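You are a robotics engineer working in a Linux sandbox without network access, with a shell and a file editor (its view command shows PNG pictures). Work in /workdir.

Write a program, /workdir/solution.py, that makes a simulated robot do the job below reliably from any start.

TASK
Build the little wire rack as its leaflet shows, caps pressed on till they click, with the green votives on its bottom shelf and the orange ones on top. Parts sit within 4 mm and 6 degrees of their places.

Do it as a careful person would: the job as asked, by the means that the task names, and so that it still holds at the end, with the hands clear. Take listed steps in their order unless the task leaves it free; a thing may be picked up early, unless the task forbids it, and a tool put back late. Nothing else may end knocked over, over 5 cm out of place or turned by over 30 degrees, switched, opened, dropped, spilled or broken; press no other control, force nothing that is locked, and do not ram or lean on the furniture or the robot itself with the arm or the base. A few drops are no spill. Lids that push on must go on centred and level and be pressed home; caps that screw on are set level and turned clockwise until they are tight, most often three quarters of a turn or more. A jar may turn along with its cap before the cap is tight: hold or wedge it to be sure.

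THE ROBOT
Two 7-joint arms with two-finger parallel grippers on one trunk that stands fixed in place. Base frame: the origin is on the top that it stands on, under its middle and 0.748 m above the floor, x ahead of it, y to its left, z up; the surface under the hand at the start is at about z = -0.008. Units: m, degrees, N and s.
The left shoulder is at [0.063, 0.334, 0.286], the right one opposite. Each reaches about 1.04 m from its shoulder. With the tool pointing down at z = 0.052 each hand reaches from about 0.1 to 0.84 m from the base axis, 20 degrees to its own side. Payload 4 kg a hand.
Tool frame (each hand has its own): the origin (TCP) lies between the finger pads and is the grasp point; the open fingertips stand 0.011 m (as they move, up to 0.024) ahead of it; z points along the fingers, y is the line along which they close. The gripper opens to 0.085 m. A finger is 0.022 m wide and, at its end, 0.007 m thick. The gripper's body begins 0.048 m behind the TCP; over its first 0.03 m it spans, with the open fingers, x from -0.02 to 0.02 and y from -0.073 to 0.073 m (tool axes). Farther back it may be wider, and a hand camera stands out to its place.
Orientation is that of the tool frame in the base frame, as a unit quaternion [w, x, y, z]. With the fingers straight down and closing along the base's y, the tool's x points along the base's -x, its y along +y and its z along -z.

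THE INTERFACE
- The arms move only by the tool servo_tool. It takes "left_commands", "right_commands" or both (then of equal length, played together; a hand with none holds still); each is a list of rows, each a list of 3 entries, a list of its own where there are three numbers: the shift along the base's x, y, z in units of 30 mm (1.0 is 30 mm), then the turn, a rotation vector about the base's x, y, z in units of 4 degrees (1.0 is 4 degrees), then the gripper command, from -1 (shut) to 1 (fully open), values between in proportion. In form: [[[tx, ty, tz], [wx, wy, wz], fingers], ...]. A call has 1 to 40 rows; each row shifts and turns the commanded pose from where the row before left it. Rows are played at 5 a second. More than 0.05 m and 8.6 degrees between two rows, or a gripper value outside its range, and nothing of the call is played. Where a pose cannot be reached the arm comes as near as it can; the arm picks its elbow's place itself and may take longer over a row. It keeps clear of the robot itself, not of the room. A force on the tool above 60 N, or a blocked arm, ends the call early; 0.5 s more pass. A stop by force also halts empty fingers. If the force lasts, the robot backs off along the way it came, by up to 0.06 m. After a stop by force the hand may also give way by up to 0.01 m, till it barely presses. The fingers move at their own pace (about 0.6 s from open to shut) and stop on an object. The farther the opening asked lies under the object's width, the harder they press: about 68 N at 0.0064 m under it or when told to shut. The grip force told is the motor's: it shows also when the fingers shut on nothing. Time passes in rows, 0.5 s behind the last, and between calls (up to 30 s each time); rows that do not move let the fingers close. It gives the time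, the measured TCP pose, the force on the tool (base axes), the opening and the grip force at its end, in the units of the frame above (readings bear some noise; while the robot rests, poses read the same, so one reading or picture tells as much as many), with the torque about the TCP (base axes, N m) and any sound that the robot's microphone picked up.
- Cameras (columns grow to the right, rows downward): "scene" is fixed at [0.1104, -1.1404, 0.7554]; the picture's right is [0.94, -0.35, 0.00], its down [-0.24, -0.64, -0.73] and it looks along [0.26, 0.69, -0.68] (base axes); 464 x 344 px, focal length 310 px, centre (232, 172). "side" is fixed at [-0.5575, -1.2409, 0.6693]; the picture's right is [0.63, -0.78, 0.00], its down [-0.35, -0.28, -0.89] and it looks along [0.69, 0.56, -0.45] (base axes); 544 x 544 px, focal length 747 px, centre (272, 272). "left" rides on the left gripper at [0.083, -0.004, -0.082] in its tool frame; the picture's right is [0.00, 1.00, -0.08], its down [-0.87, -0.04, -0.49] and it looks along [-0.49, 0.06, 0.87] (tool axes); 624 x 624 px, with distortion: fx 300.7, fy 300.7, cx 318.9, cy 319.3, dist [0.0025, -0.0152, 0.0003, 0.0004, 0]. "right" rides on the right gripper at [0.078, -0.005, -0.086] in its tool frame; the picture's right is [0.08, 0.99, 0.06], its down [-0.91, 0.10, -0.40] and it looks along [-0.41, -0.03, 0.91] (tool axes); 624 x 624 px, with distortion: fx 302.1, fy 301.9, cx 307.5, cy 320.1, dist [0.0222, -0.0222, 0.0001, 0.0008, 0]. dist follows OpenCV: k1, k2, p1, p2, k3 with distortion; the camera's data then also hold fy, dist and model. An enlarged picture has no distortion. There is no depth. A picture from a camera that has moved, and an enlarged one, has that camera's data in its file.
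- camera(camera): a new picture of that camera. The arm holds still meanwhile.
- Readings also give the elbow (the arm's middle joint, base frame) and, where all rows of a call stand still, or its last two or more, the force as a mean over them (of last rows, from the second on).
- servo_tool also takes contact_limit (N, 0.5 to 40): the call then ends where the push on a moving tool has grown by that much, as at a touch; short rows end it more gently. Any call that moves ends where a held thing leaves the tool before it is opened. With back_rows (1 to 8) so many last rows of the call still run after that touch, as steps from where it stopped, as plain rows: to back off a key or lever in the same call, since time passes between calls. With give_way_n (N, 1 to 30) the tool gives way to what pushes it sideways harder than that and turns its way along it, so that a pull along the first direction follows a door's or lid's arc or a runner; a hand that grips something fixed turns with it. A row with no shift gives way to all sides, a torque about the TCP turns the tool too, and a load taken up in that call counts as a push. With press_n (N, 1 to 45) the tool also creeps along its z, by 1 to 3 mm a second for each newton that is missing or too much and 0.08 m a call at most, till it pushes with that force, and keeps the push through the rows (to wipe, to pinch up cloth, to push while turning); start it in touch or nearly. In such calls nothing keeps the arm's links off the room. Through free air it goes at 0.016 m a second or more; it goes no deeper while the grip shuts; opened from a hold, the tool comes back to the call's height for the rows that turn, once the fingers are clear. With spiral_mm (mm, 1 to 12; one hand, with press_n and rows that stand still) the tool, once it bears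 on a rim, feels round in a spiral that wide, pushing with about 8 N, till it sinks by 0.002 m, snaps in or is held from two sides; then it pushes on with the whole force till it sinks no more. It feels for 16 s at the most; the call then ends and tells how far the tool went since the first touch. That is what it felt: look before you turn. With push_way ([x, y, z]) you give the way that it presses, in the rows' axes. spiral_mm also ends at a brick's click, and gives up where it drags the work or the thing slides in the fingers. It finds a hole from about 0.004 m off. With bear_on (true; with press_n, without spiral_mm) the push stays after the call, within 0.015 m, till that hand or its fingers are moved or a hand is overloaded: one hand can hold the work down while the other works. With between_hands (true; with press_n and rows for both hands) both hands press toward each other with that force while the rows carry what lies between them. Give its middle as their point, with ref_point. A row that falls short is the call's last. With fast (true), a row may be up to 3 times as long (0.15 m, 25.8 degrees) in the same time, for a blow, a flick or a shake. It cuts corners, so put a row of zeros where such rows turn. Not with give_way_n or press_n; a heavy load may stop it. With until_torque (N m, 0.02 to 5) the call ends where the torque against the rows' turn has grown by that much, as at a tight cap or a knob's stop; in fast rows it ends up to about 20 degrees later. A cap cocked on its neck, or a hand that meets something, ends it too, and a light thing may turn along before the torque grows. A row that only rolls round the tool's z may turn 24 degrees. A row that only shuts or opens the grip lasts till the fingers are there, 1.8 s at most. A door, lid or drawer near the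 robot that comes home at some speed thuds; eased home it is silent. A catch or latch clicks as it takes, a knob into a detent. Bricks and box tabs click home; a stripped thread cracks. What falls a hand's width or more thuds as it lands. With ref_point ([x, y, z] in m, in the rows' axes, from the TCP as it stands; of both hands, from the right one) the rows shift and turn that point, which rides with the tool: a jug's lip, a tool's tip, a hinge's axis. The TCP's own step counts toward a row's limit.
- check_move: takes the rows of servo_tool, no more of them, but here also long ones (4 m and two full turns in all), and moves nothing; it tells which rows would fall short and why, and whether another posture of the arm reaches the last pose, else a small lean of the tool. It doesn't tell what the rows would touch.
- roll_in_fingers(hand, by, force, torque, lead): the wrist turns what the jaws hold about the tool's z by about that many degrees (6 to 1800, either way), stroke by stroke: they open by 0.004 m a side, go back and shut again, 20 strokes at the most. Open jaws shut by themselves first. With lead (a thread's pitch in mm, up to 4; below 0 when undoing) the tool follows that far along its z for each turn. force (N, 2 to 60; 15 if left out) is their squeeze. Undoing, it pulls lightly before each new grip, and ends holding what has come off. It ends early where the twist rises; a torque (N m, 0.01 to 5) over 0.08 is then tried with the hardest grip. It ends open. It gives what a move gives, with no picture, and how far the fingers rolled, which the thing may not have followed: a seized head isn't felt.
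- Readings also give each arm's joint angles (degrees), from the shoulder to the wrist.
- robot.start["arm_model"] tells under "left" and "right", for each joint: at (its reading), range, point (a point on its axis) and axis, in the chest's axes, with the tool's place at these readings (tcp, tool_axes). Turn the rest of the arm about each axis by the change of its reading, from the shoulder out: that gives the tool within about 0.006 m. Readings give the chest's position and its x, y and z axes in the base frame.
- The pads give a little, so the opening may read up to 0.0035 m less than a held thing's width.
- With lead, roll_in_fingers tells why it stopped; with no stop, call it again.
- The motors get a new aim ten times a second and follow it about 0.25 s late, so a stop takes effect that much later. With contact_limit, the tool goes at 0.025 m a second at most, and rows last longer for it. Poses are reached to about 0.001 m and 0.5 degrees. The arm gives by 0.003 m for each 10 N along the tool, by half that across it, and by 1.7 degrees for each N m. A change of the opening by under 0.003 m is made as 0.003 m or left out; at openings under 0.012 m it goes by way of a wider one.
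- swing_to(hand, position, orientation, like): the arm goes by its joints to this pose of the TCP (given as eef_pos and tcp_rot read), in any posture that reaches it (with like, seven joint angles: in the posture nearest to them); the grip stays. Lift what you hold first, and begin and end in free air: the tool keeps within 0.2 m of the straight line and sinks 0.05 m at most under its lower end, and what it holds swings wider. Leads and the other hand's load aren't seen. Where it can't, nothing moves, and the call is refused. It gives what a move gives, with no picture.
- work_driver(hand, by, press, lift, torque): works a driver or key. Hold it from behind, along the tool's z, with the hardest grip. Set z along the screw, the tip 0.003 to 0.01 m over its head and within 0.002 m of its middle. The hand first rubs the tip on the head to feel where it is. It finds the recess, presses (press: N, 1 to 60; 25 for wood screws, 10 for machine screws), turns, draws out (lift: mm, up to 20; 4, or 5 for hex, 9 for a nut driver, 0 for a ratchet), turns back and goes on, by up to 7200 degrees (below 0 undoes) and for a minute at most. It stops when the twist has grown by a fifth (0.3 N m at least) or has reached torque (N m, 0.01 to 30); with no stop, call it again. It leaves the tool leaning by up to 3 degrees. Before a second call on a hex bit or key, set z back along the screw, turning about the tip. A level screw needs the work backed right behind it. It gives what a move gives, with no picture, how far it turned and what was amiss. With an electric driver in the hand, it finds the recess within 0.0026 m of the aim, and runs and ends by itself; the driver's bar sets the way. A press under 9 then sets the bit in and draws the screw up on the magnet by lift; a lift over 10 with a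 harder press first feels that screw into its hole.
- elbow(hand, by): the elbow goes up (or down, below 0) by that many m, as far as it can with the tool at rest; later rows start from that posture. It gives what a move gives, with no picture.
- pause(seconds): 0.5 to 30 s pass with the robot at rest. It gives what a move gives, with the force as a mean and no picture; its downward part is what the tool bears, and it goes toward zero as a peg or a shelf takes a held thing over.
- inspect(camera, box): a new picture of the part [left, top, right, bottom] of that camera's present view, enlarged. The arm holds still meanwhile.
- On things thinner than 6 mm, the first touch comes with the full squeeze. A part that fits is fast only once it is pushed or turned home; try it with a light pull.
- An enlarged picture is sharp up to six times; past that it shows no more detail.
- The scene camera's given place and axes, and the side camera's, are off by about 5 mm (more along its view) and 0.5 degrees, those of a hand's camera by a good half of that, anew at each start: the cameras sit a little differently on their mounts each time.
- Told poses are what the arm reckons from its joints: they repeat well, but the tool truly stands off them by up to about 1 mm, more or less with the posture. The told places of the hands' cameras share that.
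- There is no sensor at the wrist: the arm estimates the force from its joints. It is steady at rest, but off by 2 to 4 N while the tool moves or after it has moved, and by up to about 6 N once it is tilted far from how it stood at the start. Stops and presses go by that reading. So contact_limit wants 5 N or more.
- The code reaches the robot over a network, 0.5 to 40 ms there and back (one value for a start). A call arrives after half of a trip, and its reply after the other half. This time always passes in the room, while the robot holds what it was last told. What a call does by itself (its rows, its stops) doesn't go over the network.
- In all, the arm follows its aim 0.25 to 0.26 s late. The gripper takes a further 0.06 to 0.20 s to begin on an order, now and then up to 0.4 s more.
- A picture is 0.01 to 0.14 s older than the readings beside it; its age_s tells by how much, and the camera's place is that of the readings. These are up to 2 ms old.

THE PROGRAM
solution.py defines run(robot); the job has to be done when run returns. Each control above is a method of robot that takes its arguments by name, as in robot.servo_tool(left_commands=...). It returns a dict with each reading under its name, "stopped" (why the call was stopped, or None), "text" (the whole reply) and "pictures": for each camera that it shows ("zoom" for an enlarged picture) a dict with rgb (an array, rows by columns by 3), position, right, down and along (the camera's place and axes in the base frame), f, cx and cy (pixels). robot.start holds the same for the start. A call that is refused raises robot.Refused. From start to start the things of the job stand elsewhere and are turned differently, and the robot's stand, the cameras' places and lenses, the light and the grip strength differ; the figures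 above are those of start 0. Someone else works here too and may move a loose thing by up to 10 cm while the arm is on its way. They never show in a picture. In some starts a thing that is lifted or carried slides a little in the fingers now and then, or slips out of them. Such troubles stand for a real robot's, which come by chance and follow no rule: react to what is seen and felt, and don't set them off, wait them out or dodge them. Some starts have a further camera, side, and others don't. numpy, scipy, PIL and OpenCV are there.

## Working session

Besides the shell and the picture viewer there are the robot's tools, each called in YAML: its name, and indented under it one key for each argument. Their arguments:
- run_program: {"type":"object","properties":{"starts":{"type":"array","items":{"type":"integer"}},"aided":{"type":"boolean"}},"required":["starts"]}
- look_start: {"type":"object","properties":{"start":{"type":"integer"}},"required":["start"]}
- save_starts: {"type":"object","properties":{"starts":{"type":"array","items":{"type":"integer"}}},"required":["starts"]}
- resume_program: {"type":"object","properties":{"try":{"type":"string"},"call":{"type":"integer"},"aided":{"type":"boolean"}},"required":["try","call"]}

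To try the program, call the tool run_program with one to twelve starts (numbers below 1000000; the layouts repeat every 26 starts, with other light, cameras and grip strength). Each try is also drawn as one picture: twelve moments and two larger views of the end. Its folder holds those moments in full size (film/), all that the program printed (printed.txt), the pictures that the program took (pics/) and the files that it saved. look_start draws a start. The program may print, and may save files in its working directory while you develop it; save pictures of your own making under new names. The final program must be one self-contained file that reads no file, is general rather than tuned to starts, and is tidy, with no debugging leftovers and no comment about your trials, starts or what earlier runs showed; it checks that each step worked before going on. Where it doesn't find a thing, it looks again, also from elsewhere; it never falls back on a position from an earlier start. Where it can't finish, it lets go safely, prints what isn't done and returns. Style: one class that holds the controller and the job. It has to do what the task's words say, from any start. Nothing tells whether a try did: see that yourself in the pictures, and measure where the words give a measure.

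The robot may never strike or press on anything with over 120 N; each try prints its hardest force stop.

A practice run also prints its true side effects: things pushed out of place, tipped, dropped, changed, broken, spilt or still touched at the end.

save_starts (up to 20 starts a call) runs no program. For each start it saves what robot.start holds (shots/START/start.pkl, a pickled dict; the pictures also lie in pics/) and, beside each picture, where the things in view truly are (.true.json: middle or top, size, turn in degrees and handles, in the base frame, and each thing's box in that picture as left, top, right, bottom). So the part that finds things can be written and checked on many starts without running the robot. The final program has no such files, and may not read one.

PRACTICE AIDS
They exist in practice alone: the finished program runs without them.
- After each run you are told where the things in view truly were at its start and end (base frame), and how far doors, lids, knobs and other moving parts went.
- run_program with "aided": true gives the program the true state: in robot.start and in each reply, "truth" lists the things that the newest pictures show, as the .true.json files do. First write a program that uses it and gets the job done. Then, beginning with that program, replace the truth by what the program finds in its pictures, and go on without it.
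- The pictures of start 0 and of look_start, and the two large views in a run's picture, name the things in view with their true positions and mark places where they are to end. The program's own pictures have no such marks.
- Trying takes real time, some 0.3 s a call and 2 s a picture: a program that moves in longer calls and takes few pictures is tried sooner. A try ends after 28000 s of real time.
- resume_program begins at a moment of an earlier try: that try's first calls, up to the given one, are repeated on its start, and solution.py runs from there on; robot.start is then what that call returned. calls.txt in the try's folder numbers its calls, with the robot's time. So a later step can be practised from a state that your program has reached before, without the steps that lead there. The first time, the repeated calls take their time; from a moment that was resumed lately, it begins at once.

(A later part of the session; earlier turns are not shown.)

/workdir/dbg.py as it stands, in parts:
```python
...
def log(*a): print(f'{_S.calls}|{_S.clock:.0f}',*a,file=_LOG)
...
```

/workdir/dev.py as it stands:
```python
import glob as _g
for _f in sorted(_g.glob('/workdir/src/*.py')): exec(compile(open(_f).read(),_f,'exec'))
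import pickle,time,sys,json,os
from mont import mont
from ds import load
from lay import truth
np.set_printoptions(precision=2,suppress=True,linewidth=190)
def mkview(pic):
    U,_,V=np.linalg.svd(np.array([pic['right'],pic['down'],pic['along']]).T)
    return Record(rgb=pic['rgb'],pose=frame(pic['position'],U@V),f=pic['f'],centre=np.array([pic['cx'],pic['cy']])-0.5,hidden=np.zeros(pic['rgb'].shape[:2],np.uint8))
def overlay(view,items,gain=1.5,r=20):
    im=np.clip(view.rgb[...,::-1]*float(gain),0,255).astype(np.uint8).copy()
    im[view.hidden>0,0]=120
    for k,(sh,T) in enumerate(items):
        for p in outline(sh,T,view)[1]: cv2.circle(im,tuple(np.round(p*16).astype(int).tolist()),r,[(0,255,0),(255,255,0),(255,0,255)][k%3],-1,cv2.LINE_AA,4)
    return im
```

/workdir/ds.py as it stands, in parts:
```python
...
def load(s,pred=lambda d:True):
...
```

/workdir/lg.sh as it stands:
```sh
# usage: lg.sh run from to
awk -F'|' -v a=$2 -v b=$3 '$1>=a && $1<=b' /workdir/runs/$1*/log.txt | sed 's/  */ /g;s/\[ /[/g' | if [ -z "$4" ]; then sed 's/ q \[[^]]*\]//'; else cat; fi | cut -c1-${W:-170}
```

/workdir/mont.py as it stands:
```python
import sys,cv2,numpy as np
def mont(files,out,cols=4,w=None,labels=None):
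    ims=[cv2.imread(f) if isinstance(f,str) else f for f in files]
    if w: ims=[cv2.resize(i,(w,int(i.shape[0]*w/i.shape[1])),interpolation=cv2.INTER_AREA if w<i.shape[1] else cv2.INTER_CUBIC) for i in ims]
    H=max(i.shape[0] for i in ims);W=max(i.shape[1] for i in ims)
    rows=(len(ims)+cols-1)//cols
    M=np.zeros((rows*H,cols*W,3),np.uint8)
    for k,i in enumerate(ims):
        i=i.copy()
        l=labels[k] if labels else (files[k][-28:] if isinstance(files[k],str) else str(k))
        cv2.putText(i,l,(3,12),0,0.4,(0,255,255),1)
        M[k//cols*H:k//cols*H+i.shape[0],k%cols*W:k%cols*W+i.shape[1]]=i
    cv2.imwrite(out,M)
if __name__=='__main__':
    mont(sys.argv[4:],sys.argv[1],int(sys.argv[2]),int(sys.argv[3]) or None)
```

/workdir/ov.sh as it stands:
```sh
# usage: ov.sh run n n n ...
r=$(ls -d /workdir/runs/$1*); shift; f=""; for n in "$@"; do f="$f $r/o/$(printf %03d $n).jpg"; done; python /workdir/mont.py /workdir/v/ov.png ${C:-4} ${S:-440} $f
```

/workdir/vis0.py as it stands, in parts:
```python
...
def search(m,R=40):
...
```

```bash
cd /workdir && sh lg.sh 013_start26 505 545
```

```text
505|648 M put #108 [0.0 0.6 0.0 0.0 0.0 0.0] 77/0.0/-1
506|650 servo r [258.1 -296.9 260.9] F [0.3 0.8 -1.1] w 21.1 24.0 
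507|651 servo r [257.1 -295.9 252.8] F [-1.1 1.5 0.3] w 21.1 23.6 
508|655 servo r [257.7 -296.5 235.1] F [-0.4 2.4 0.5] w 21.1 24.0 * {'stopped': 'touch', 'stopped in row 19 (right hand)': "the force on the tool changed by as much as wa
509|656 servo r [257.5 -296.4 235.0] F [0.1 1.2 6.4] w 21.1 23.6 
510|657 servo r [258.0 -296.3 235.0] F [-0.4 1.3 9.2] w 21.1 24.0 
511|658 servo r [257.8 -296.2 234.9] F [-0.4 0.3 12.3] w 21.1 23.3 
512|659 servo r [258.5 -296.5 234.9] F [-2.4 0.0 16.7] w 21.1 23.8 
513|660 servo r [258.2 -296.6 234.8] F [-1.4 0.0 18.8] w 21.1 24.1 
514|660 servo r [258.4 -296.6 234.8] F [-2.2 -0.2 24.1] w 21.1 23.4 
515|661 servo r [258.3 -296.2 234.7] F [-1.4 -1.5 26.5] w 21.1 23.9 
516|662 servo r [258.3 -296.3 234.6] F [-1.2 -0.2 30.8] w 21.1 24.0 
517|663 servo r [258.4 -296.2 234.6] F [-1.8 0.2 33.1] w 21.1 24.2 
518|664 servo r [258.1 -296.6 233.5] F [-1.1 0.0 33.2] w 21.1 23.3 * {'heard': 'snap'}
519|666 servo r [257.2 -296.4 233.9] F [1.3 1.0 -0.2] w 21.1 24.3 
519|666 PUT True 0.6 ['snap']
520|667 servo r [257.2 -296.4 233.8] F [0.3 0.9 -2.0] w 31.2 0.1 
521|669 servo r [256.6 -296.3 293.3] F [-0.6 0.5 -0.2] w 31.2 0.2 
522|669 M carry #109 [0.5 0.3 0.1 0.0 0.0 0.0] 86/0.0/1
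522|669 PLAN cap right [186.3 -461.7 -6.4] cost 3.4 tilt 27
523|673 swing r [242.8 -405.8 278.6] F [-0.7 1.5 0.1] w 31.2 0.0 
524|675 swing r [177.1 -497.5 270.0] F [-0.2 0.8 -0.4] w 31.2 0.0 
525|678 servo r [176.3 -496.4 79.0] F [0.0 1.1 0.8] w 31.2 0.0 
526|678 M locate #110 [0.4 -1.3 -0.0 0.0 0.0 0.0] 81/0.0/-0
527|680 servo r [179.3 -490.6 61.0] F [-2.1 0.0 1.7] w 31.2 0.1 
528|683 servo r [185.2 -471.5 26.5] F [-1.6 1.0 1.0] w 31.2 0.1 
529|684 servo r [185.2 -471.6 26.5] F [-1.7 0.9 1.1] w 21.5 24.4 
530|686 servo r [185.2 -471.8 61.4] F [0.2 0.0 -0.9] w 21.5 24.3 
531|688 servo r [184.6 -471.7 234.4] F [-1.1 0.5 -1.2] w 21.5 24.1 
532|691 swing r [330.3 -689.5 234.7] F [-1.8 0.9 -0.7] w 21.5 23.6 
533|692 swing r [310.7 -526.9 293.2] F [-0.2 1.3 -1.4] w 21.5 23.5 
534|694 servo r [310.8 -527.3 292.7] F [0.6 1.3 -1.4] w 21.5 24.5 
535|694 M feel #111 [-0.1 -0.0 0.2 0.4 0.2 0.1] 62/0.0/0
536|694 M put #112 [-0.2 0.2 0.0 0.0 0.0 0.0] 59/0.0/0
537|696 servo r [283.8 -514.9 263.3] F [-0.3 2.1 1.1] w 21.5 23.7 
538|697 servo r [282.8 -514.6 254.7] F [-0.4 0.9 -2.4] w 21.5 23.7 
539|699 servo r [283.9 -514.9 249.2] F [0.0 0.5 1.5] w 21.5 23.9 * {'stopped': 'touch', 'stopped in row 7 (right hand)': "the force on the tool changed by as much as was 
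540|702 servo r [308.7 -526.8 292.8] F [-2.0 0.3 -0.1] w 21.5 23.8 
541|702 M feel #113 [0.1 0.7 0.1 0.6 -0.1 0.0] 67/0.1/0
542|702 M put #114 [-0.1 0.2 0.0 0.0 0.0 0.0] 65/0.0/2
543|704 servo r [283.5 -515.4 263.1] F [1.1 1.5 -1.1] w 21.5 23.7 
544|705 servo r [282.9 -514.3 255.0] F [-1.3 1.0 0.3] w 21.5 24.1 
545|708 servo r [283.1 -514.7 248.6] F [-0.3 0.8 -0.1] w 21.5 23.5 * {'stopped': 'touch', 'stopped in row 9 (right hand)': "the force on the tool changed by as much as wa
```

```bash
cd /workdir && for s in 26 27 28 29 30 31 32 36 39 41 42 44; do echo -n "$s: "; grep -o 'w [0-9.]* [0-9.]*' runs/013_start$s/log.txt | awk '$3>3{k=int($2/3)*3; n[k]++; t[k]+=$3} END{for(k in n) if(n[k]>3) printf "w%d:%.0f(%d) ",k,t[k]/n[k],n[k]; print ""}'; done; sh lg.sh 013_start26 546 560; sh ov.sh 013_start26 110 111 112 113 114 115 116 117
```

```text
26: w3:21(17) w9:24(64) w21:24(98) w42:18(17) 
27: w3:59(45) w6:64(65) w18:64(83) w42:25(32) 
28: w3:69(9) w6:73(83) w42:25(16) 
29: w9:45(32) w45:26(10) 
30: w3:57(32) w6:61(65) w18:61(78) w39:23(8) w42:28(25) 
31: w3:24(40) w6:28(65) w18:28(51) w39:17(34) 
32: w3:67(41) w9:71(78) w21:71(91) w45:31(32) 
36: 
39: w3:75(8) w9:79(52) w42:37(17) 
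41: 
42: w6:21(32) w18:21(8) w21:21(8) w42:20(17) 
44: w6:79(32) w39:25(16) 
546|711 servo r [309.3 -527.0 293.3] F [-0.4 0.0 -2.0] w 21.5 23.4 
547|711 M feel #115 [0.1 0.4 0.3 -0.1 -0.1 -0.1] 66/0.0/0
548|711 M put #116 [-0.1 0.0 0.0 0.0 0.0 0.0] 74/0.0/-0
549|713 servo r [283.6 -515.6 262.5] F [0.8 1.6 -1.7] w 21.5 23.7 
550|714 servo r [282.9 -515.1 255.3] F [0.3 1.9 0.0] w 21.5 23.9 
551|716 servo r [283.1 -514.7 248.9] F [0.0 0.3 -2.0] w 21.5 23.6 * {'stopped': 'touch', 'stopped in row 9 (right hand)': "the force on the tool changed by as much as was
552|719 servo r [309.1 -527.6 293.3] F [-0.4 1.6 0.2] w 21.5 23.7 
553|719 M feel #117 [-0.1 0.2 0.2 -0.4 -0.1 -0.1] 67/0.1/0
554|719 M put #118 [-0.0 -0.1 0.0 0.0 0.0 0.0] 72/0.0/-1
555|722 servo r [283.9 -514.5 263.2] F [-0.6 0.0 0.7] w 21.5 23.3 
556|723 servo r [283.0 -515.4 254.3] F [-0.4 1.2 -0.6] w 21.5 23.5 
557|725 servo r [283.5 -515.5 248.5] F [-1.3 2.5 -0.5] w 21.5 23.0 * {'stopped': 'touch', 'stopped in row 8 (right hand)': "the force on the tool changed by as much as wa
558|728 servo r [308.9 -527.4 293.7] F [-1.1 2.3 -2.1] w 21.5 24.1 
558|728 PUT False 13.2 []
558|728 !! carry a cap would not go into its place
558|728 END real 1188 cpu 46 MB 266
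```

View /workdir/v/ov.png

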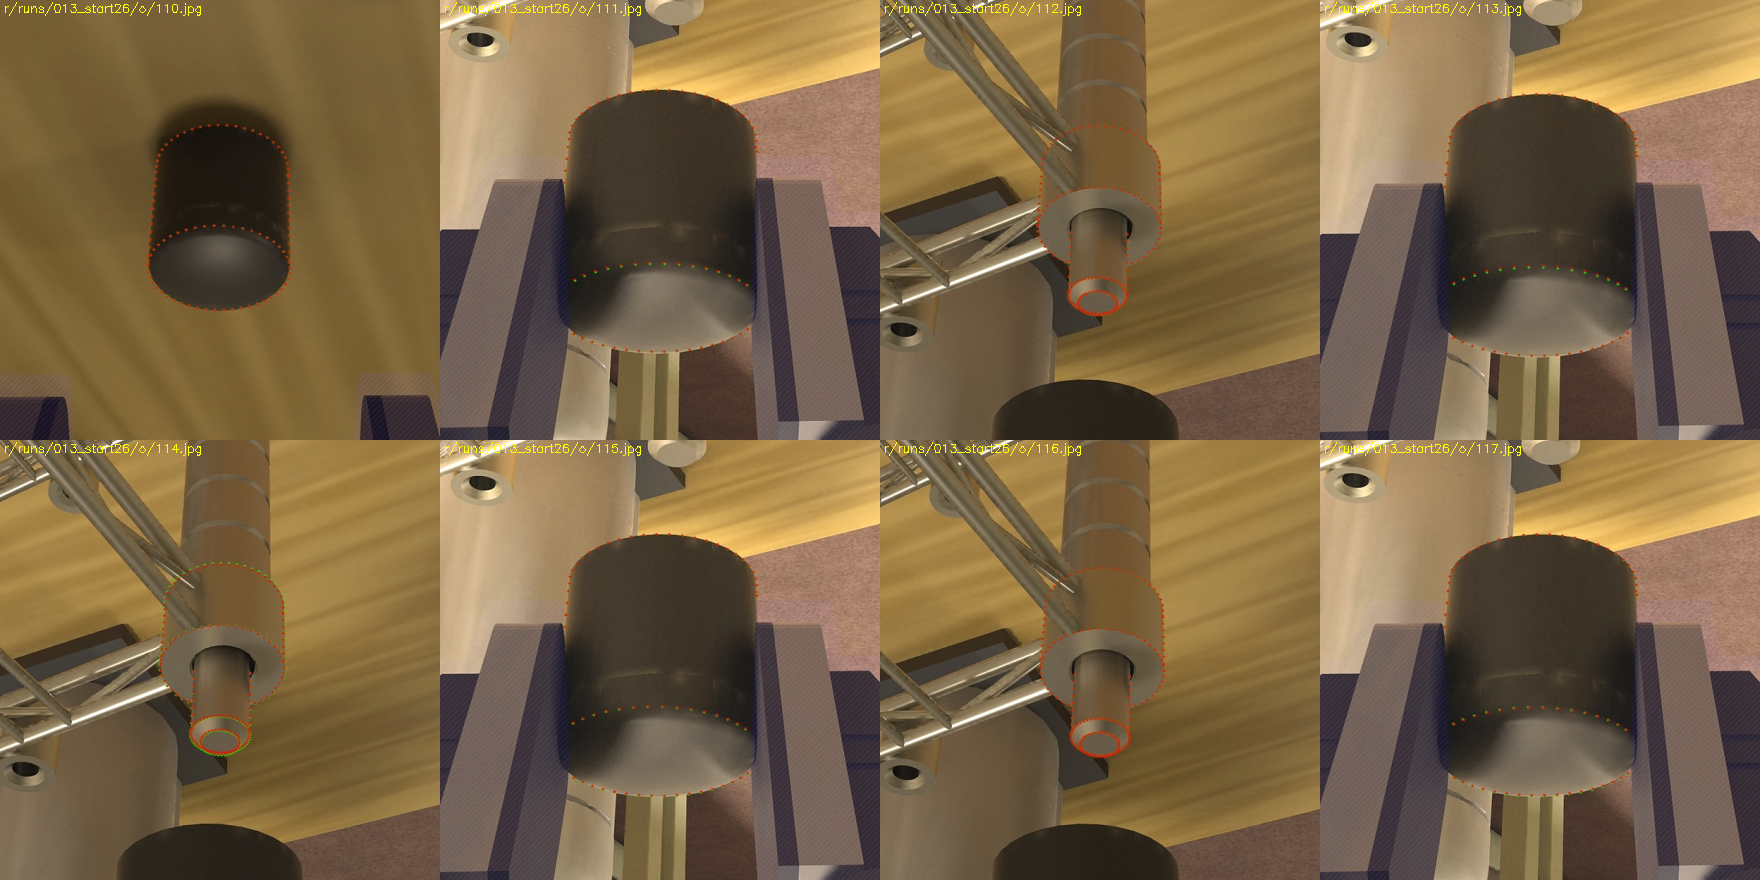

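```bash
cd /workdir
grep -n "PLAN rail" runs/013_start27/log.txt runs/013_start32/log.txt runs/013_start30/log.txt; n=$(grep "PLAN rail" runs/013_start27/log.txt | head -1 | cut -d'|' -f1); W=130 sh lg.sh 013_start27 $n $((n+56)) | grep -v swing
```

```text
runs/013_start27/log.txt:474:558|742 PLAN rail right [ 459.0 -537.8   -1.6] cost 0.6 tilt -0
runs/013_start27/log.txt:510:593|796 PLAN rail right [ 419.3 -529.5   -1.8] cost 1.4 tilt -0
runs/013_start32/log.txt:506:605|787 PLAN rail right [ 461.0 -392.3   -4.3] cost 0.8 tilt -0
runs/013_start32/log.txt:534:632|834 PLAN rail right [ 503.6 -387.0   -4.4] cost 0.3 tilt -0
runs/013_start30/log.txt:458:544|682 PLAN rail right [ 473.9 -708.5    3.6] cost 0.6 tilt -0
runs/013_start30/log.txt:482:567|718 PLAN rail right [ 436.7 -720.5    3.7] cost 0.7 tilt -0
558|742 M find_rack #122 [0.1 0.3 0.0 0.0 0.0 -0.0] 73/0.0/1 90/0.0/1 87/0.0/1 80/0.0/0
558|742 PLAN rail right [459.0 -537.8 -1.6] cost 0.6 tilt -0
560|747 servo r [429.5 -532.2 158.2] F [-0.8 -0.5 -1.1] w 31.2 0.1 
561|747 M locate #126 [0.2 -0.4 -0.0 0.0 0.0 -0.1] 63/0.0/-1
562|748 servo r [429.9 -532.1 200.7] F [-0.3 -0.6 -1.8] w 31.2 0.2 
564|756 servo r [459.2 -536.6 104.9] F [-0.7 -0.7 0.3] w 31.2 0.0 
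565|756 M locate #127 [-0.6 0.2 -0.0 0.0 0.0 0.1] 82/0.0/-0
566|757 servo r [459.1 -538.0 85.4] F [-1.5 -0.1 0.3] w 16.5 0.1 
567|760 servo r [459.3 -537.5 45.3] F [-0.3 -1.3 0.8] w 16.5 0.1 
568|762 servo r [459.2 -537.5 46.2] F [-0.4 -1.4 1.8] w 4.0 59.1 
569|763 servo r [459.0 -537.7 80.8] F [0.3 -0.4 -2.1] w 4.0 59.2 
570|764 servo r [459.1 -537.7 200.7] F [-0.4 -0.8 -2.0] w 4.0 59.0 
572|768 servo r [304.9 -280.6 301.4] F [-1.6 -1.2 -1.4] w 4.0 59.7 
573|768 M feel #128 [2.8 0.1 -8.2 0.1 -7.5 -0.1] 55/0.0/-5
574|768 M put #129 [0.4 -0.2 0.0 0.0 0.0 0.0] 51/0.0/-0
575|770 servo r [304.4 -275.9 267.8] F [-1.4 -1.4 2.0] w 4.0 59.4 
576|771 servo r [305.6 -276.7 258.7] F [-1.9 -0.4 0.0] w 4.0 59.2 
577|773 servo r [305.9 -276.1 254.7] F [-0.7 0.2 -1.0] w 4.0 59.0 * {'stopped': 'touch', 'stopped in row 8 (right hand)': "the for
578|776 servo r [304.8 -267.9 308.1] F [-0.2 -1.6 -2.3] w 4.0 59.2 
579|776 M feel #130 [1.9 2.9 5.7 2.0 4.7 -2.3] 60/0.1/2
580|776 M put #131 [0.5 0.1 0.0 0.0 0.0 0.0] 50/0.0/0
581|778 servo r [306.8 -282.9 261.9] F [0.2 -0.7 -0.4] w 4.0 59.6 
582|780 servo r [306.1 -283.3 254.4] F [-1.0 -0.7 1.2] w 4.0 58.7 
583|782 servo r [307.1 -282.6 249.9] F [-0.1 -0.1 1.5] w 4.0 59.2 * {'stopped': 'touch', 'stopped in row 7 (right hand)': "the for
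584|784 servo r [304.0 -279.4 303.8] F [-0.9 -1.6 -1.3] w 4.0 59.0 
585|784 M feel #132 [-4.6 -3.0 -1.6 -2.3 -0.2 2.9] 43/0.1/-1
586|784 M put #133 [0.5 -0.1 0.0 0.0 0.0 0.0] 36/0.0/1
587|787 servo r [306.3 -278.8 263.9] F [0.4 -0.6 -1.2] w 4.0 59.5 
588|788 servo r [305.9 -278.2 255.5] F [0.6 -1.0 -0.2] w 4.0 59.7 
589|792 servo r [306.3 -278.0 239.3] F [-1.6 -1.3 5.1] w 4.0 59.8 
589|792 PUT True -1.8 []
590|794 servo r [306.1 -278.1 239.3] F [-0.4 -0.9 -0.5] w 16.1 0.0 
591|796 servo r [306.4 -275.1 296.5] F [0.0 -1.0 -2.4] w 16.1 0.0 
593|796 M carry #134 NONE 58 61
593|796 PLAN rail right [419.3 -529.5 -1.8] cost 1.4 tilt -0
594|797 servo r [306.2 -275.2 305.2] F [-0.1 -1.7 -1.8] w 16.1 0.1 
596|805 servo r [395.2 -511.4 157.7] F [0.0 0.1 0.3] w 16.1 0.1 
597|805 M locate #136 [-0.3 0.7 -0.0 0.0 0.0 -0.3] 69/0.0/-1
598|806 servo r [395.4 -511.3 200.5] F [-0.6 -0.7 -1.7] w 16.1 0.1 
600|814 servo r [425.9 -501.6 105.6] F [-0.3 -1.1 -0.2] w 16.1 0.0 
601|814 M locate #137 [-0.4 -0.7 -0.0 0.0 0.0 -0.0] 84/0.0/-0
602|816 servo r [425.9 -502.7 85.3] F [1.2 -0.2 -1.0] w 16.1 0.1 
603|819 servo r [425.8 -501.7 45.7] F [-1.3 -1.6 0.5] w 16.1 0.0 
604|821 servo r [425.8 -501.7 45.8] F [-1.3 -1.6 0.8] w 4.0 59.4 
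605|822 servo r [425.5 -501.6 81.0] F [-1.3 -1.2 -1.9] w 4.0 59.2 
606|824 servo r [426.0 -501.6 304.6] F [0.3 -1.2 -1.5] w 4.0 59.5 
608|829 servo r [180.3 -248.4 301.7] F [0.4 -1.1 -0.2] w 4.0 58.4 
609|829 M feel #138 [-2.7 -0.6 -0.5 -0.5 1.6 0.3] 54/0.0/0
610|829 M put #139 [-0.4 0.1 0.0 0.0 0.0 0.0] 65/0.0/0
611|831 servo r [180.1 -251.1 258.1] F [-0.7 -1.0 -0.7] w 4.0 59.1 
612|832 servo r [180.2 -251.0 250.8] F [-0.2 -1.7 1.8] w 4.0 59.2 
613|834 servo r [180.9 -250.7 247.6] F [-0.1 -2.1 3.0] w 4.0 59.2 * {'stopped': 'touch', 'stopped in row 7 (right hand)': "the for
614|837 servo r [180.0 -248.3 301.2] F [-0.9 -0.1 -2.3] w 4.0 58.8 
```

```bash
cd /workdir && W=130 sh lg.sh 013_start27 615 640 | grep -v swing | head -24; echo; W=130 sh lg.sh 013_start32 605 680 | grep -E "feel|M put|PUT|touch|carry"; sh ov.sh 013_start27 127 128 129 130 132 134 138 139
```

```text
615|837 M feel #140 [-10.3 -0.7 0.1 -0.6 11.2 0.6] 58/0.0/2
616|837 M put #141 [-0.8 0.4 0.0 0.0 0.0 0.0] 67/0.0/1
617|839 servo r [180.2 -252.3 254.7] F [-1.4 -0.7 1.4] w 4.0 59.3 
618|840 servo r [180.7 -250.3 246.2] F [-1.1 -0.1 1.7] w 4.0 59.5 
619|844 servo r [180.8 -252.4 228.5] F [-1.5 0.5 1.3] w 4.0 58.6 
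619|844 PUT True -3.4 []
620|846 servo r [180.9 -252.4 228.5] F [-1.8 0.2 0.8] w 16.1 0.1 * {'heard': 'thud'}
621|848 servo r [180.6 -238.4 287.0] F [-0.2 -0.7 -0.6] w 16.1 0.1 
623|848 M carry #142 NONE 58 55
623|848 STEP votive
624|848 servo r [180.3 -238.3 321.7] F [-1.0 -1.0 -2.6] w 16.1 0.0 
626|852 servo r [213.8 -289.3 338.8] F [0.0 -0.4 -0.8] w 16.1 0.0 
630|852 M find_rack #144 [-0.4 0.1 0.3 0.0 0.0 0.0] 81/0.1/-1 83/0.2/-0 83/0.3/-0 78/0.1/-1
630|852 PLAN votive right [432.0 -65.2 -5.8] cost 0.3 tilt -0
632|857 servo r [431.8 -65.1 101.1] F [-0.4 -0.8 -0.1] w 16.1 0.1 
633|857 M locate #148 [-0.0 -0.3 -0.0 0.0 0.0 0.0] 54/0.0/-0
634|859 servo r [431.9 -66.1 80.9] F [0.1 -1.9 2.5] w 56.1 0.0 
635|862 servo r [432.4 -65.2 41.4] F [0.9 -0.6 0.3] w 56.1 0.0 
636|863 servo r [432.4 -65.2 41.4] F [0.9 -0.5 0.4] w 43.1 25.1 
637|865 servo r [432.3 -64.6 76.0] F [-0.2 -1.4 -2.8] w 43.1 24.2 
638|867 servo r [431.7 -65.1 305.9] F [-0.7 -1.5 -1.8] w 43.1 24.7 
640|871 servo r [241.8 -314.6 311.7] F [1.8 -0.1 -2.2] w 43.1 25.1 

624|823 M feel #124 [6.1 -0.4 -0.6 -0.3 -1.5 -0.4] 70/0.0/-0
625|823 M put #125 [-0.4 0.2 0.0 0.0 0.0 0.0] 91/0.0/1
628|830 PUT True -3.9 []
632|834 M carry #126 [-6.2 -0.8 0.2 0.0 0.0 0.0] 78/7.1/-27 44/0.0/8
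648|866 M feel #130 [2.0 0.3 1.2 0.2 0.8 -0.3] 93/0.0/1
649|866 M put #131 [-0.6 0.1 0.0 0.0 0.0 0.0] 93/0.0/1
652|873 servo r [254.3 -2.9 248.0] F [-1.0 -0.9 0.0] w 3.9 66.7 * {'stopped': 'touch', 'stopped in row 15 (right hand)': "the forc
659|880 PUT True 1.7 []
663|883 M carry #132 [6.5 4.4 -0.0 0.0 0.0 0.0] 50/0.0/-3 65/10.0/-24
```

View /workdir/v/ov.png

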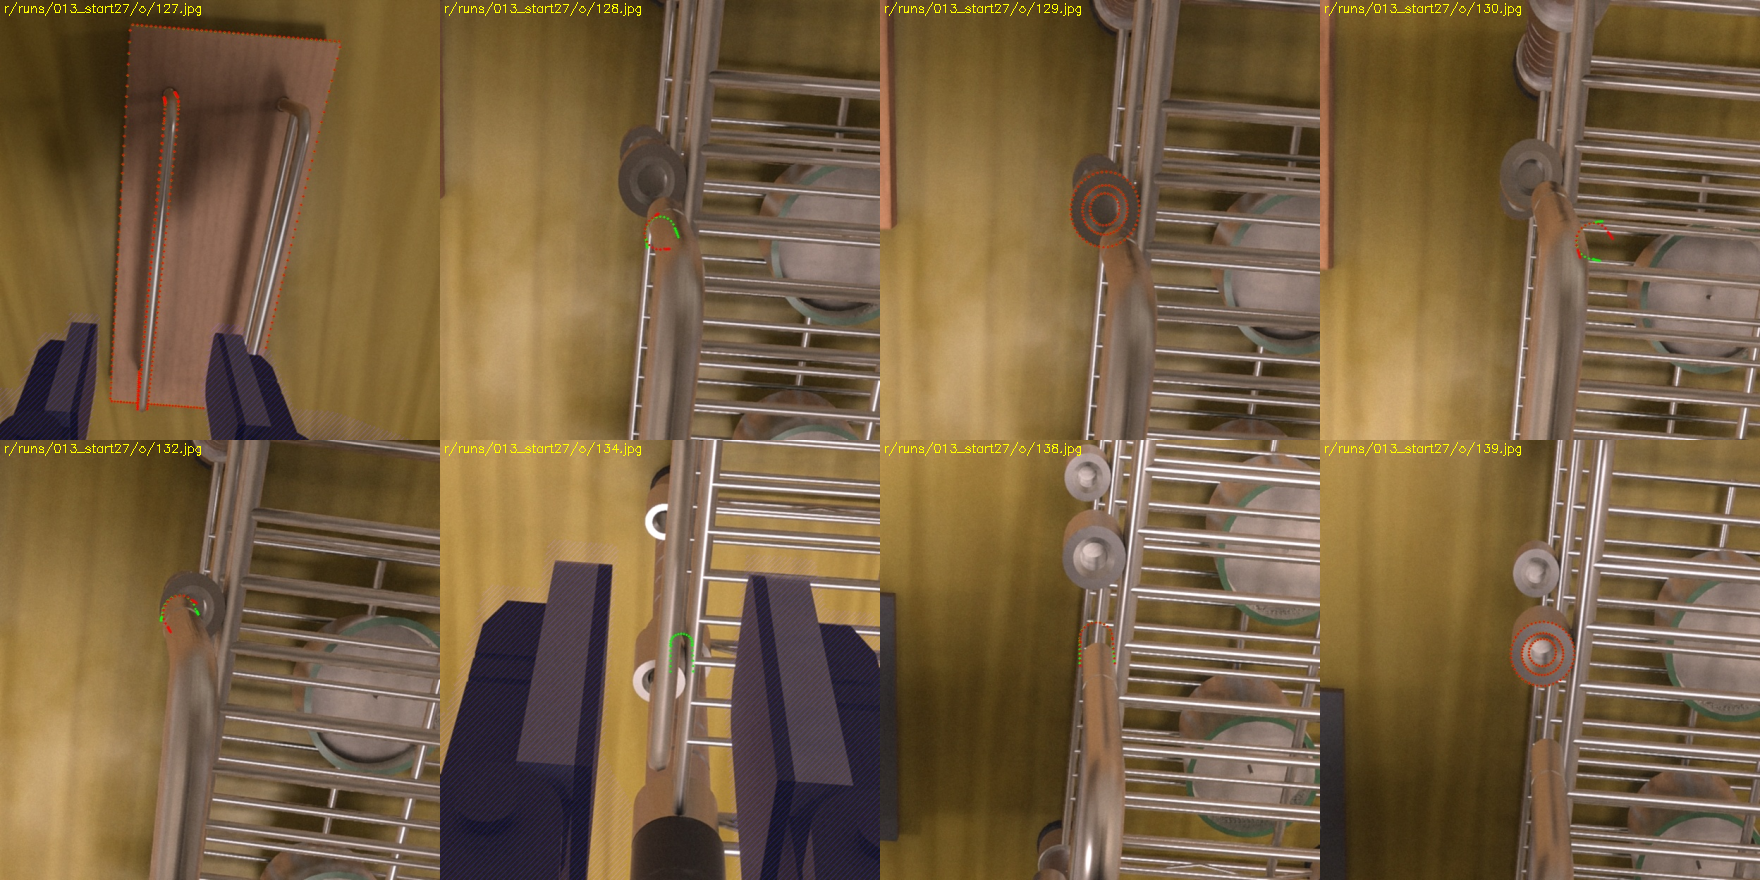

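```bash
cd /workdir && cat > fl.py <<'E'
import sys,re,glob,numpy as np
for d in sys.argv[1:]:
  for f in sorted(glob.glob(f'runs/{d}*/log.txt')):
    k=0;out=[]
    for l in open(f):
        if ' PLAN ' in l: k+=1;name=l.split('PLAN ')[1][:2]
        m=re.search(r'M feel #(\d+) (\[[^\]]*\]|NONE)',l)
        if m:
            if m[2]=='NONE': out.append(f'{k}{name}#{m[1]}:NONE');continue
            v=np.array(m[2][1:-1].split(),float)
            if abs(v[:3]).max()>1.5 or abs(v[3:]).max()>1.3: out.append(f'{k}{name}#{m[1]}:'+','.join(f'{x:.1f}' for x in v))
    print(f[5:16],k,' '.join(o for o in out if 'ra#' not in o))
E
python fl.py 012 013; python - <<'E'
import json,glob
f=glob.glob('/workdir/shots/0/**/*scene*.true.json',recursive=True)[0]
d=json.load(open(f))
d=d if isinstance(d,list) else d.get('things',d)
for t in d:
    print({k:v for k,v in t.items() if k!='box'})
E
```

```text
012_start7/ 21 
013_start26 17 8sh#47:0.4,-0.1,-4.0,-0.2,-2.0,0.1 13sh#86:0.4,-1.1,-5.2,-0.2,-2.7,0.0 15ca#103:0.6,-0.7,-1.9,-0.5,-0.3,-0.0
013_start27 20 7sh#45:-0.1,-0.0,-1.6,0.1,-0.8,0.0 12sh#90:0.2,0.3,-1.6,0.1,0.7,-0.1
013_start28 12 
013_start29 6 
013_start30 20 7sh#45:-0.2,0.1,-2.8,0.2,1.7,0.1 12sh#92:0.9,-0.2,-4.7,-0.2,-2.9,0.5
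013_start31 20 7sh#45:-0.5,-0.1,-3.7,-0.1,2.0,0.1 12sh#91:0.4,-0.3,-4.0,0.1,-2.1,0.1
013_start32 21 16ca#111:0.3,1.0,1.7,0.4,-0.5,-0.0
013_start36 0 
013_start39 10 6vo#29:-4.5,3.8,0.6,1.9,1.8,-0.0
013_start41 0 
013_start42 10 2ca#5:1.9,-0.9,2.9,0.1,0.0,-0.0
013_start44 6 
{'name': 'footed wire shelf', 'centre': [0.325, -0.4, 0.01], 'size': [0.238, 0.138, 0.036], 'yaw': -85.0, 'tilt': 0, 'foot_top_z': [-0.008, 0.028]}
{'name': 'long post', 'centre': [0.447, -0.518, 0.069], 'size': [0.016, 0.016, 0.124], 'yaw': 174.0, 'tilt': 0, 'foot_top_z': [0.007, 0.131]}
{'name': 'long post', 'centre': [0.493, -0.422, 0.069], 'size': [0.016, 0.016, 0.124], 'yaw': -81.0, 'tilt': 0, 'foot_top_z': [0.007, 0.131]}
{'name': 'long post', 'centre': [0.454, -0.39, 0.069], 'size': [0.016, 0.016, 0.124], 'yaw': 118.0, 'tilt': 0, 'foot_top_z': [0.007, 0.131]}
{'name': 'long post', 'centre': [0.516, -0.52, 0.069], 'size': [0.016, 0.016, 0.124], 'yaw': -43.0, 'tilt': 0, 'foot_top_z': [0.007, 0.131]}
{'name': 'small wire shelf', 'centre': [0.275, -0.14, 0.0], 'size': [0.236, 0.14, 0.014], 'yaw': -95.0, 'tilt': 0, 'foot_top_z': [-0.008, 0.007]}
{'name': 'short post', 'centre': [0.492, -0.5, 0.055], 'size': [0.016, 0.016, 0.096], 'yaw': 35.0, 'tilt': 0, 'foot_top_z': [0.007, 0.102]}
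{'name': 'short post', 'centre': [0.495, -0.382, 0.055], 'size': [0.016, 0.016, 0.096], 'yaw': 157.0, 'tilt': 0, 'foot_top_z': [0.007, 0.102]}
{'name': 'short post', 'centre': [0.462, -0.347, 0.055], 'size': [0.016, 0.016, 0.096], 'yaw': 19.0, 'tilt': 0, 'foot_top_z': [0.007, 0.102]}
{'name': 'short post', 'centre': [0.458, -0.559, 0.055], 'size': [0.016, 0.016, 0.096], 'yaw': -69.0, 'tilt': 0, 'foot_top_z': [0.007, 0.102]}
{'name': 'small wire shelf', 'centre': [0.121, -0.68, 0.0], 'size': [0.236, 0.14, 0.014], 'yaw': -176.0, 'tilt': 0, 'foot_top_z': [-0.008, 0.007]}
{'name': 'guard rail', 'centre': [0.542, -0.696, 0.019], 'size': [0.128, 0.004, 0.046], 'yaw': 90.0, 'tilt': 0, 'foot_top_z': [-0.004, 0.042]}
{'name': 'guard rail', 'centre': [0.501, -0.695, 0.019], 'size': [0.128, 0.004, 0.046], 'yaw': 90.0, 'tilt': 0, 'foot_top_z': [-0.004, 0.042]}
{'name': 'green votive', 'centre': [0.492, -0.092, 0.018], 'size': [0.045, 0.045, 0.051], 'yaw': -81.0, 'tilt': 0, 'foot_top_z': [-0.008, 0.044]}
{'name': 'green votive', 'centre': [0.481, -0.231, 0.018], 'size': [0.045, 0.045, 0.051], 'yaw': -120.0, 'tilt': 0, 'foot_top_z': [-0.008, 0.044]}
{'name': 'orange votive', 'centre': [0.401, -0.202, 0.018], 'size': [0.045, 0.045, 0.051], 'yaw': -160.0, 'tilt': 0, 'foot_top_z': [-0.008, 0.044]}
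```

```bash
cd /workdir && for r in "36 104 112" "41 104 112" "44 238 246"; do set -- $r; W=260 sh lg.sh 013_start$1 $2 $3 q | grep -v SURVEY | cut -c1-330; tail -2 runs/013_start$1/calls.txt | cut -c1-400; done
```

```text
108|68 [('fo', 209, -279), ('sh', 203, -531), ('sh', 218, 14), ('lo', 466, -385), ('lo', 443, -403), ('lo', 419, -349), ('lo', 457, -343), ('sh', 435, -212), ('sh', 485, -165), ('sh', 450, -174), ('sh', 495, -198), ('vo', 477, -17), ('vo', 604, 43), ('vo', 417
108|68 STEP long post
109|93 servo l [297.0 131.1 480.0] F [0.2 -1.0 -0.8] w 85.2 0.1 q [34 1 -6 74 0 105 0] 
110|93 !! find_rack the robot refused a move: it found no way there; nothing moved
110|93 END real 195 cpu 27 MB 270
108 68.4 s inspect
109 93.3 s servo_tool
108|67 [('fo', 223, -356), ('sh', 203, -11), ('sh', 249, -646), ('lo', 378, -222), ('lo', 418, -472), ('lo', 429, -441), ('lo', 392, -418), ('sh', 394, -287), ('sh', 420, -239), ('sh', 436, -270), ('sh', 387, -450), ('vo', 472, -46), ('vo', 159, -183), ('vo', 
108|67 STEP long post
109|90 servo l [296.8 131.4 480.8] F [-2.0 0.3 0.3] w 85.1 0.1 q [35 1 -5 74 0 105 0] 
110|90 !! find_rack the robot refused a move: it found no way there; nothing moved
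110|90 END real 215 cpu 25 MB 266
108 66.7 s inspect
109 90.0 s servo_tool
238|303 servo l [215.8 -339.4 61.9] F [1.3 0.2 2.7] w 40.0 27.0 q [74 53 -2 72 -3 38 15] * {'stopped': 'touch', 'stopped in row 8 (left hand)': "the force on the tool changed by as much as was asked; the commanded pose now lies on the row's line, as far along 
238|303 PUT True -0.4 []
239|304 servo l [215.8 -339.4 61.8] F [1.4 0.4 2.0] w 53.2 0.1 q [74 53 -2 72 -3 38 15] 
240|306 servo l [214.8 -320.9 119.2] F [2.6 -1.1 2.0] w 53.2 0.2 q [73 47 -3 74 -3 42 14] 
241|306 M carry #30 [-0.6 -1.3 -0.0 0.0 0.0 0.0] 83/0.0/-0
241|306 STEP shelf
242|310 servo l [204.2 -281.2 479.4] F [-0.1 -0.5 0.4] w 53.2 0.0 q [74 40 -3 19 -2 104 11] 
243|313 swing l [184.3 -102.3 480.1] F [3.5 -0.1 2.0] w 53.2 0.1 q [72 14 -1 59 -2 98 57] 
244|313 !! find_rack the robot refused a move: it found no way there; nothing moved
244|313 END real 433 cpu 32 MB 264
242 309.6 s servo_tool
243 312.7 s swing_to
```

```bash
cd /workdir && ls runs/013_start36/ runs/013_start36/film | tr '\n' ' '; python mont.py v/m.png 3 600 $(ls runs/013_start36/film/* | tail -1) $(ls runs/013_start41/film/* | tail -1) $(ls runs/013_start44/film/* | tail -1); cat p1.py; grep -h "swing l" runs/013_start3[026]/log.txt | head -20 | cut -c1-150
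```

```text
runs/013_start36/: calls.txt film film.png log.txt pics printed.txt solution.py  runs/013_start36/film: 00_0s.png 01_5s.png 02_13s.png 03_22s.png 04_31s.png 05_36s.png 06_48s.png 07_55s.png 08_61s.png 09_67s.png 10_93s.png 11_93s.png # offline dry run of the planner on found/*.pkl
from dev import *
class Dry(RackBuilder):
    def __init__(s,n):
        F=pickle.load(open(f'found/{n}.pkl','rb'));st=pickle.load(open(f'shots/{n}/start.pkl','rb'))
        super().__init__(Record(start=st));s.scale,s.table=F['scale'],F['table'];s.kit=make_kit(s.scale);s.out=[]
        boards=[Record(**b) for b in F['leaflets']]
        s.fixtures+=boards+[block(upright(b.pose[:3,3],yaw_of(b.pose))@frame(.28*Y),-1,1,(1.5,.2)) for b in boards[:1]]
        G=[np.array(t['centre']) for t in truth(n) if 'green' in t['name']]
        s.loose=[Record(kind=s.kit[k],pose=P,redness=float(min(apart(g,P[:3,3]) for g in G)>.01)) for k,P in F['parts']]
        s.rack=s.loose.pop([p.kind.name for p in s.loose].index('footed shelf'));s.rack.place=np.eye(4);s.fitted=[s.rack]
        if hasattr(s,'note_holders'): s.note_holders()
        for h in s.hands: h.tool=s.lookout(h,PARKED[h.name],.34,.42);h.parked=h.side<0
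    def move(s,h,*P,**k):
        if P: h.tool=P[-1]
        return True
    def swing(s,h,T): h.tool=T
    def carry(s,P,st):
        s.out.append(f'STAGE {P.part.kind.name} {P.part.pose[:2,3]}->{(s.rack.pose@P.place)[:2,3]} {P.cost:.1f}');P.part.pose=s.rack.pose@P.place
    def go(s):
        s.ground=cv2.convexHull(np.float32([p.pose[:2,3] for p in s.loose+s.fitted]));s.clear_site(make_steps(s.scale))
        for st in make_steps(s.scale):
            mid=np.mean([m.offset for m in st.marks],0)
            s.look_from_above(apply(s.rack.pose,mid),.14,s.hands,yaw_of(s.rack.pose)+np.add.outer((90,270),(-20,0,20)).ravel()*DEG)
            for pl in st.places:
                parts=[p for p in s.loose if p.kind.name==st.name and (not st.colour or (p.redness>.2)==(st.colour=='orange'))]
                part=parts[0];tag=st.name[:3]
                try:
                    P=s.choose(parts,pl)
                    if P.cost==np.inf: raise Setback('noplan')
                    h,part=P.hand,P.part;A=part.pose@P.grip;B=s.rack.pose@P.place@P.grip;e=hand_balls(part.kind.opening)
                    g=[room(h,A,e,s.obstacles(part),.02)/MM,room(h,B,e,s.obstacles(),.02)/MM];t=180-tilt_of(A)/DEG
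                    if t>1 or min(g)<5 or h.side<0: s.out.append(f'{tag}{"L"*(h.side<0)}:{t:.0f}/{g[0]:.0f}/{g[1]:.0f}')
                    h.width=part.kind.opening
                    if len(part.kind.spins)==2: s.look_from_above(part.pose[:3,3],.16,[h],yaw_of(part.pose)+np.add.outer((90,270),(-25,0,25)).ravel()*DEG)
                    s.travel(h,backed(A));h.load,h.hold,h.tool=part,inverse(P.grip),shifted(A,LIFT*Z);s.travel(h,backed(B))
                except Setback as e: s.out.append(f'**{tag} {e}**')
                for h in s.hands: h.load=None
                s.loose=[p for p in s.loose if p is not part];part.place=pl;part.pose=s.rack.pose@pl;s.fitted.append(part)
if __name__=='__main__':
  for n in map(int,sys.argv[1:]):
    t=time.time();d=Dry(n);d.go();print(n,'%.0fs'%(time.time()-t),*d.out,flush=True)
3|9     swing l [532.9 313.4 445.5] F [-1.5  0.4 -1.4] w 85.2 0.1 q [  2  24  -1  50   0 106  70]  
4|13     swing l [338.2 524.8 420.3] F [-0.5  1.0  0.4] w 85.2 0.0 q [-27   3   9  82  -1  94   1]  
75|57     swing l [369.9 318.7 340.0] F [-0.3  2.2  1.0] w 85.2 0.1 q [ -7   0  -9 100   0  79   0]  
85|60     swing l [555.2 260.2 340.4] F [-1.3  1.6  0.0] w 85.2 0.1 q [ 8 22  0 72  0 80  0]  
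93|63     swing l [469.5  42.8 339.8] F [0.2 2.6 0.5] w 85.2 0.0 q [35 22  0 72  0 80  0]  
101|66     swing l [296.8 130.6 339.8] F [-1.9  1.0 -1.2] w 85.2 0.1 q [ 36   0  -4 100   0  79   0]  
109|92     swing l [387.3 316.1 379.6] F [-0.3  1.5 -0.7] w 85.2 0.1 q [16  2 14 92 -1 87  1]  
110|95     swing l [338.7 525.3 419.7] F [-1.3  1.4  0.4] w 85.2 0.0 q [-34   4   2  82   0  94   0]  
3|12     swing l [338.4 525.1 420.1] F [0.7 1.1 0.6] w 85.1 0.1 q [-31   4   5  82   0  94   1]  
74|58     swing l [370.0 318.1 339.6] F [2.2 1.3 1.9] w 85.1 0.0 q [-11   0 -13 100   0  80   0]  
84|61     swing l [555.5 260.3 339.8] F [1.0 0.9 1.2] w 85.1 0.0 q [ 8 22  0 72  0 80  0]  
92|65     swing l [469.0  42.3 339.9] F [2.2 2.1 0.3] w 85.1 0.1 q [34 22 -1 73  0 80  0]  
100|68     swing l [296.6 130.9 340.1] F [ 1.8 -0.4  1.3] w 85.1 0.0 q [ 35   0  -5 100   0  79   0]  
108|92     swing l [250.5 -44.1 199.8] F [0.7 2.6 2.0] w 85.1 0.0 q [ 62  22  -1 101   0  58  -9]  
115|98     swing l [495.0  10.4 199.5] F [-0.9  0.8  1.2] w 85.1 0.2 q [36 36  0 76  0 68  9]  
123|111     swing l [ 176.9 -156.4  305.0] F [1.8 0.5 0.5] w 9.5 70.4 q [75 27 -2 72  1 82 12]  
134|129     swing l [478.5 -71.6 199.4] F [-0.6 -0.3  1.0] w 19.6 0.1 q [43 42 -1 66  0 73  1]  
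142|140     swing l [393.0 -91.9 270.5] F [2.3 1.0 0.4] w 9.5 70.4 q [51 33 -1 68  1 79  6]  
153|159     swing l [ 457.5 -183.5  234.4] F [-0.8  0.7 -0.4] w 19.6 0.0 q [ 52  53   0  36   0  91 -52]  
161|173     swing l [359.3  22.9 305.1] F [0.8 0.5 1.1] w 9.2 70.7 q [ 45  17   0  86   0  77 -47]  
```

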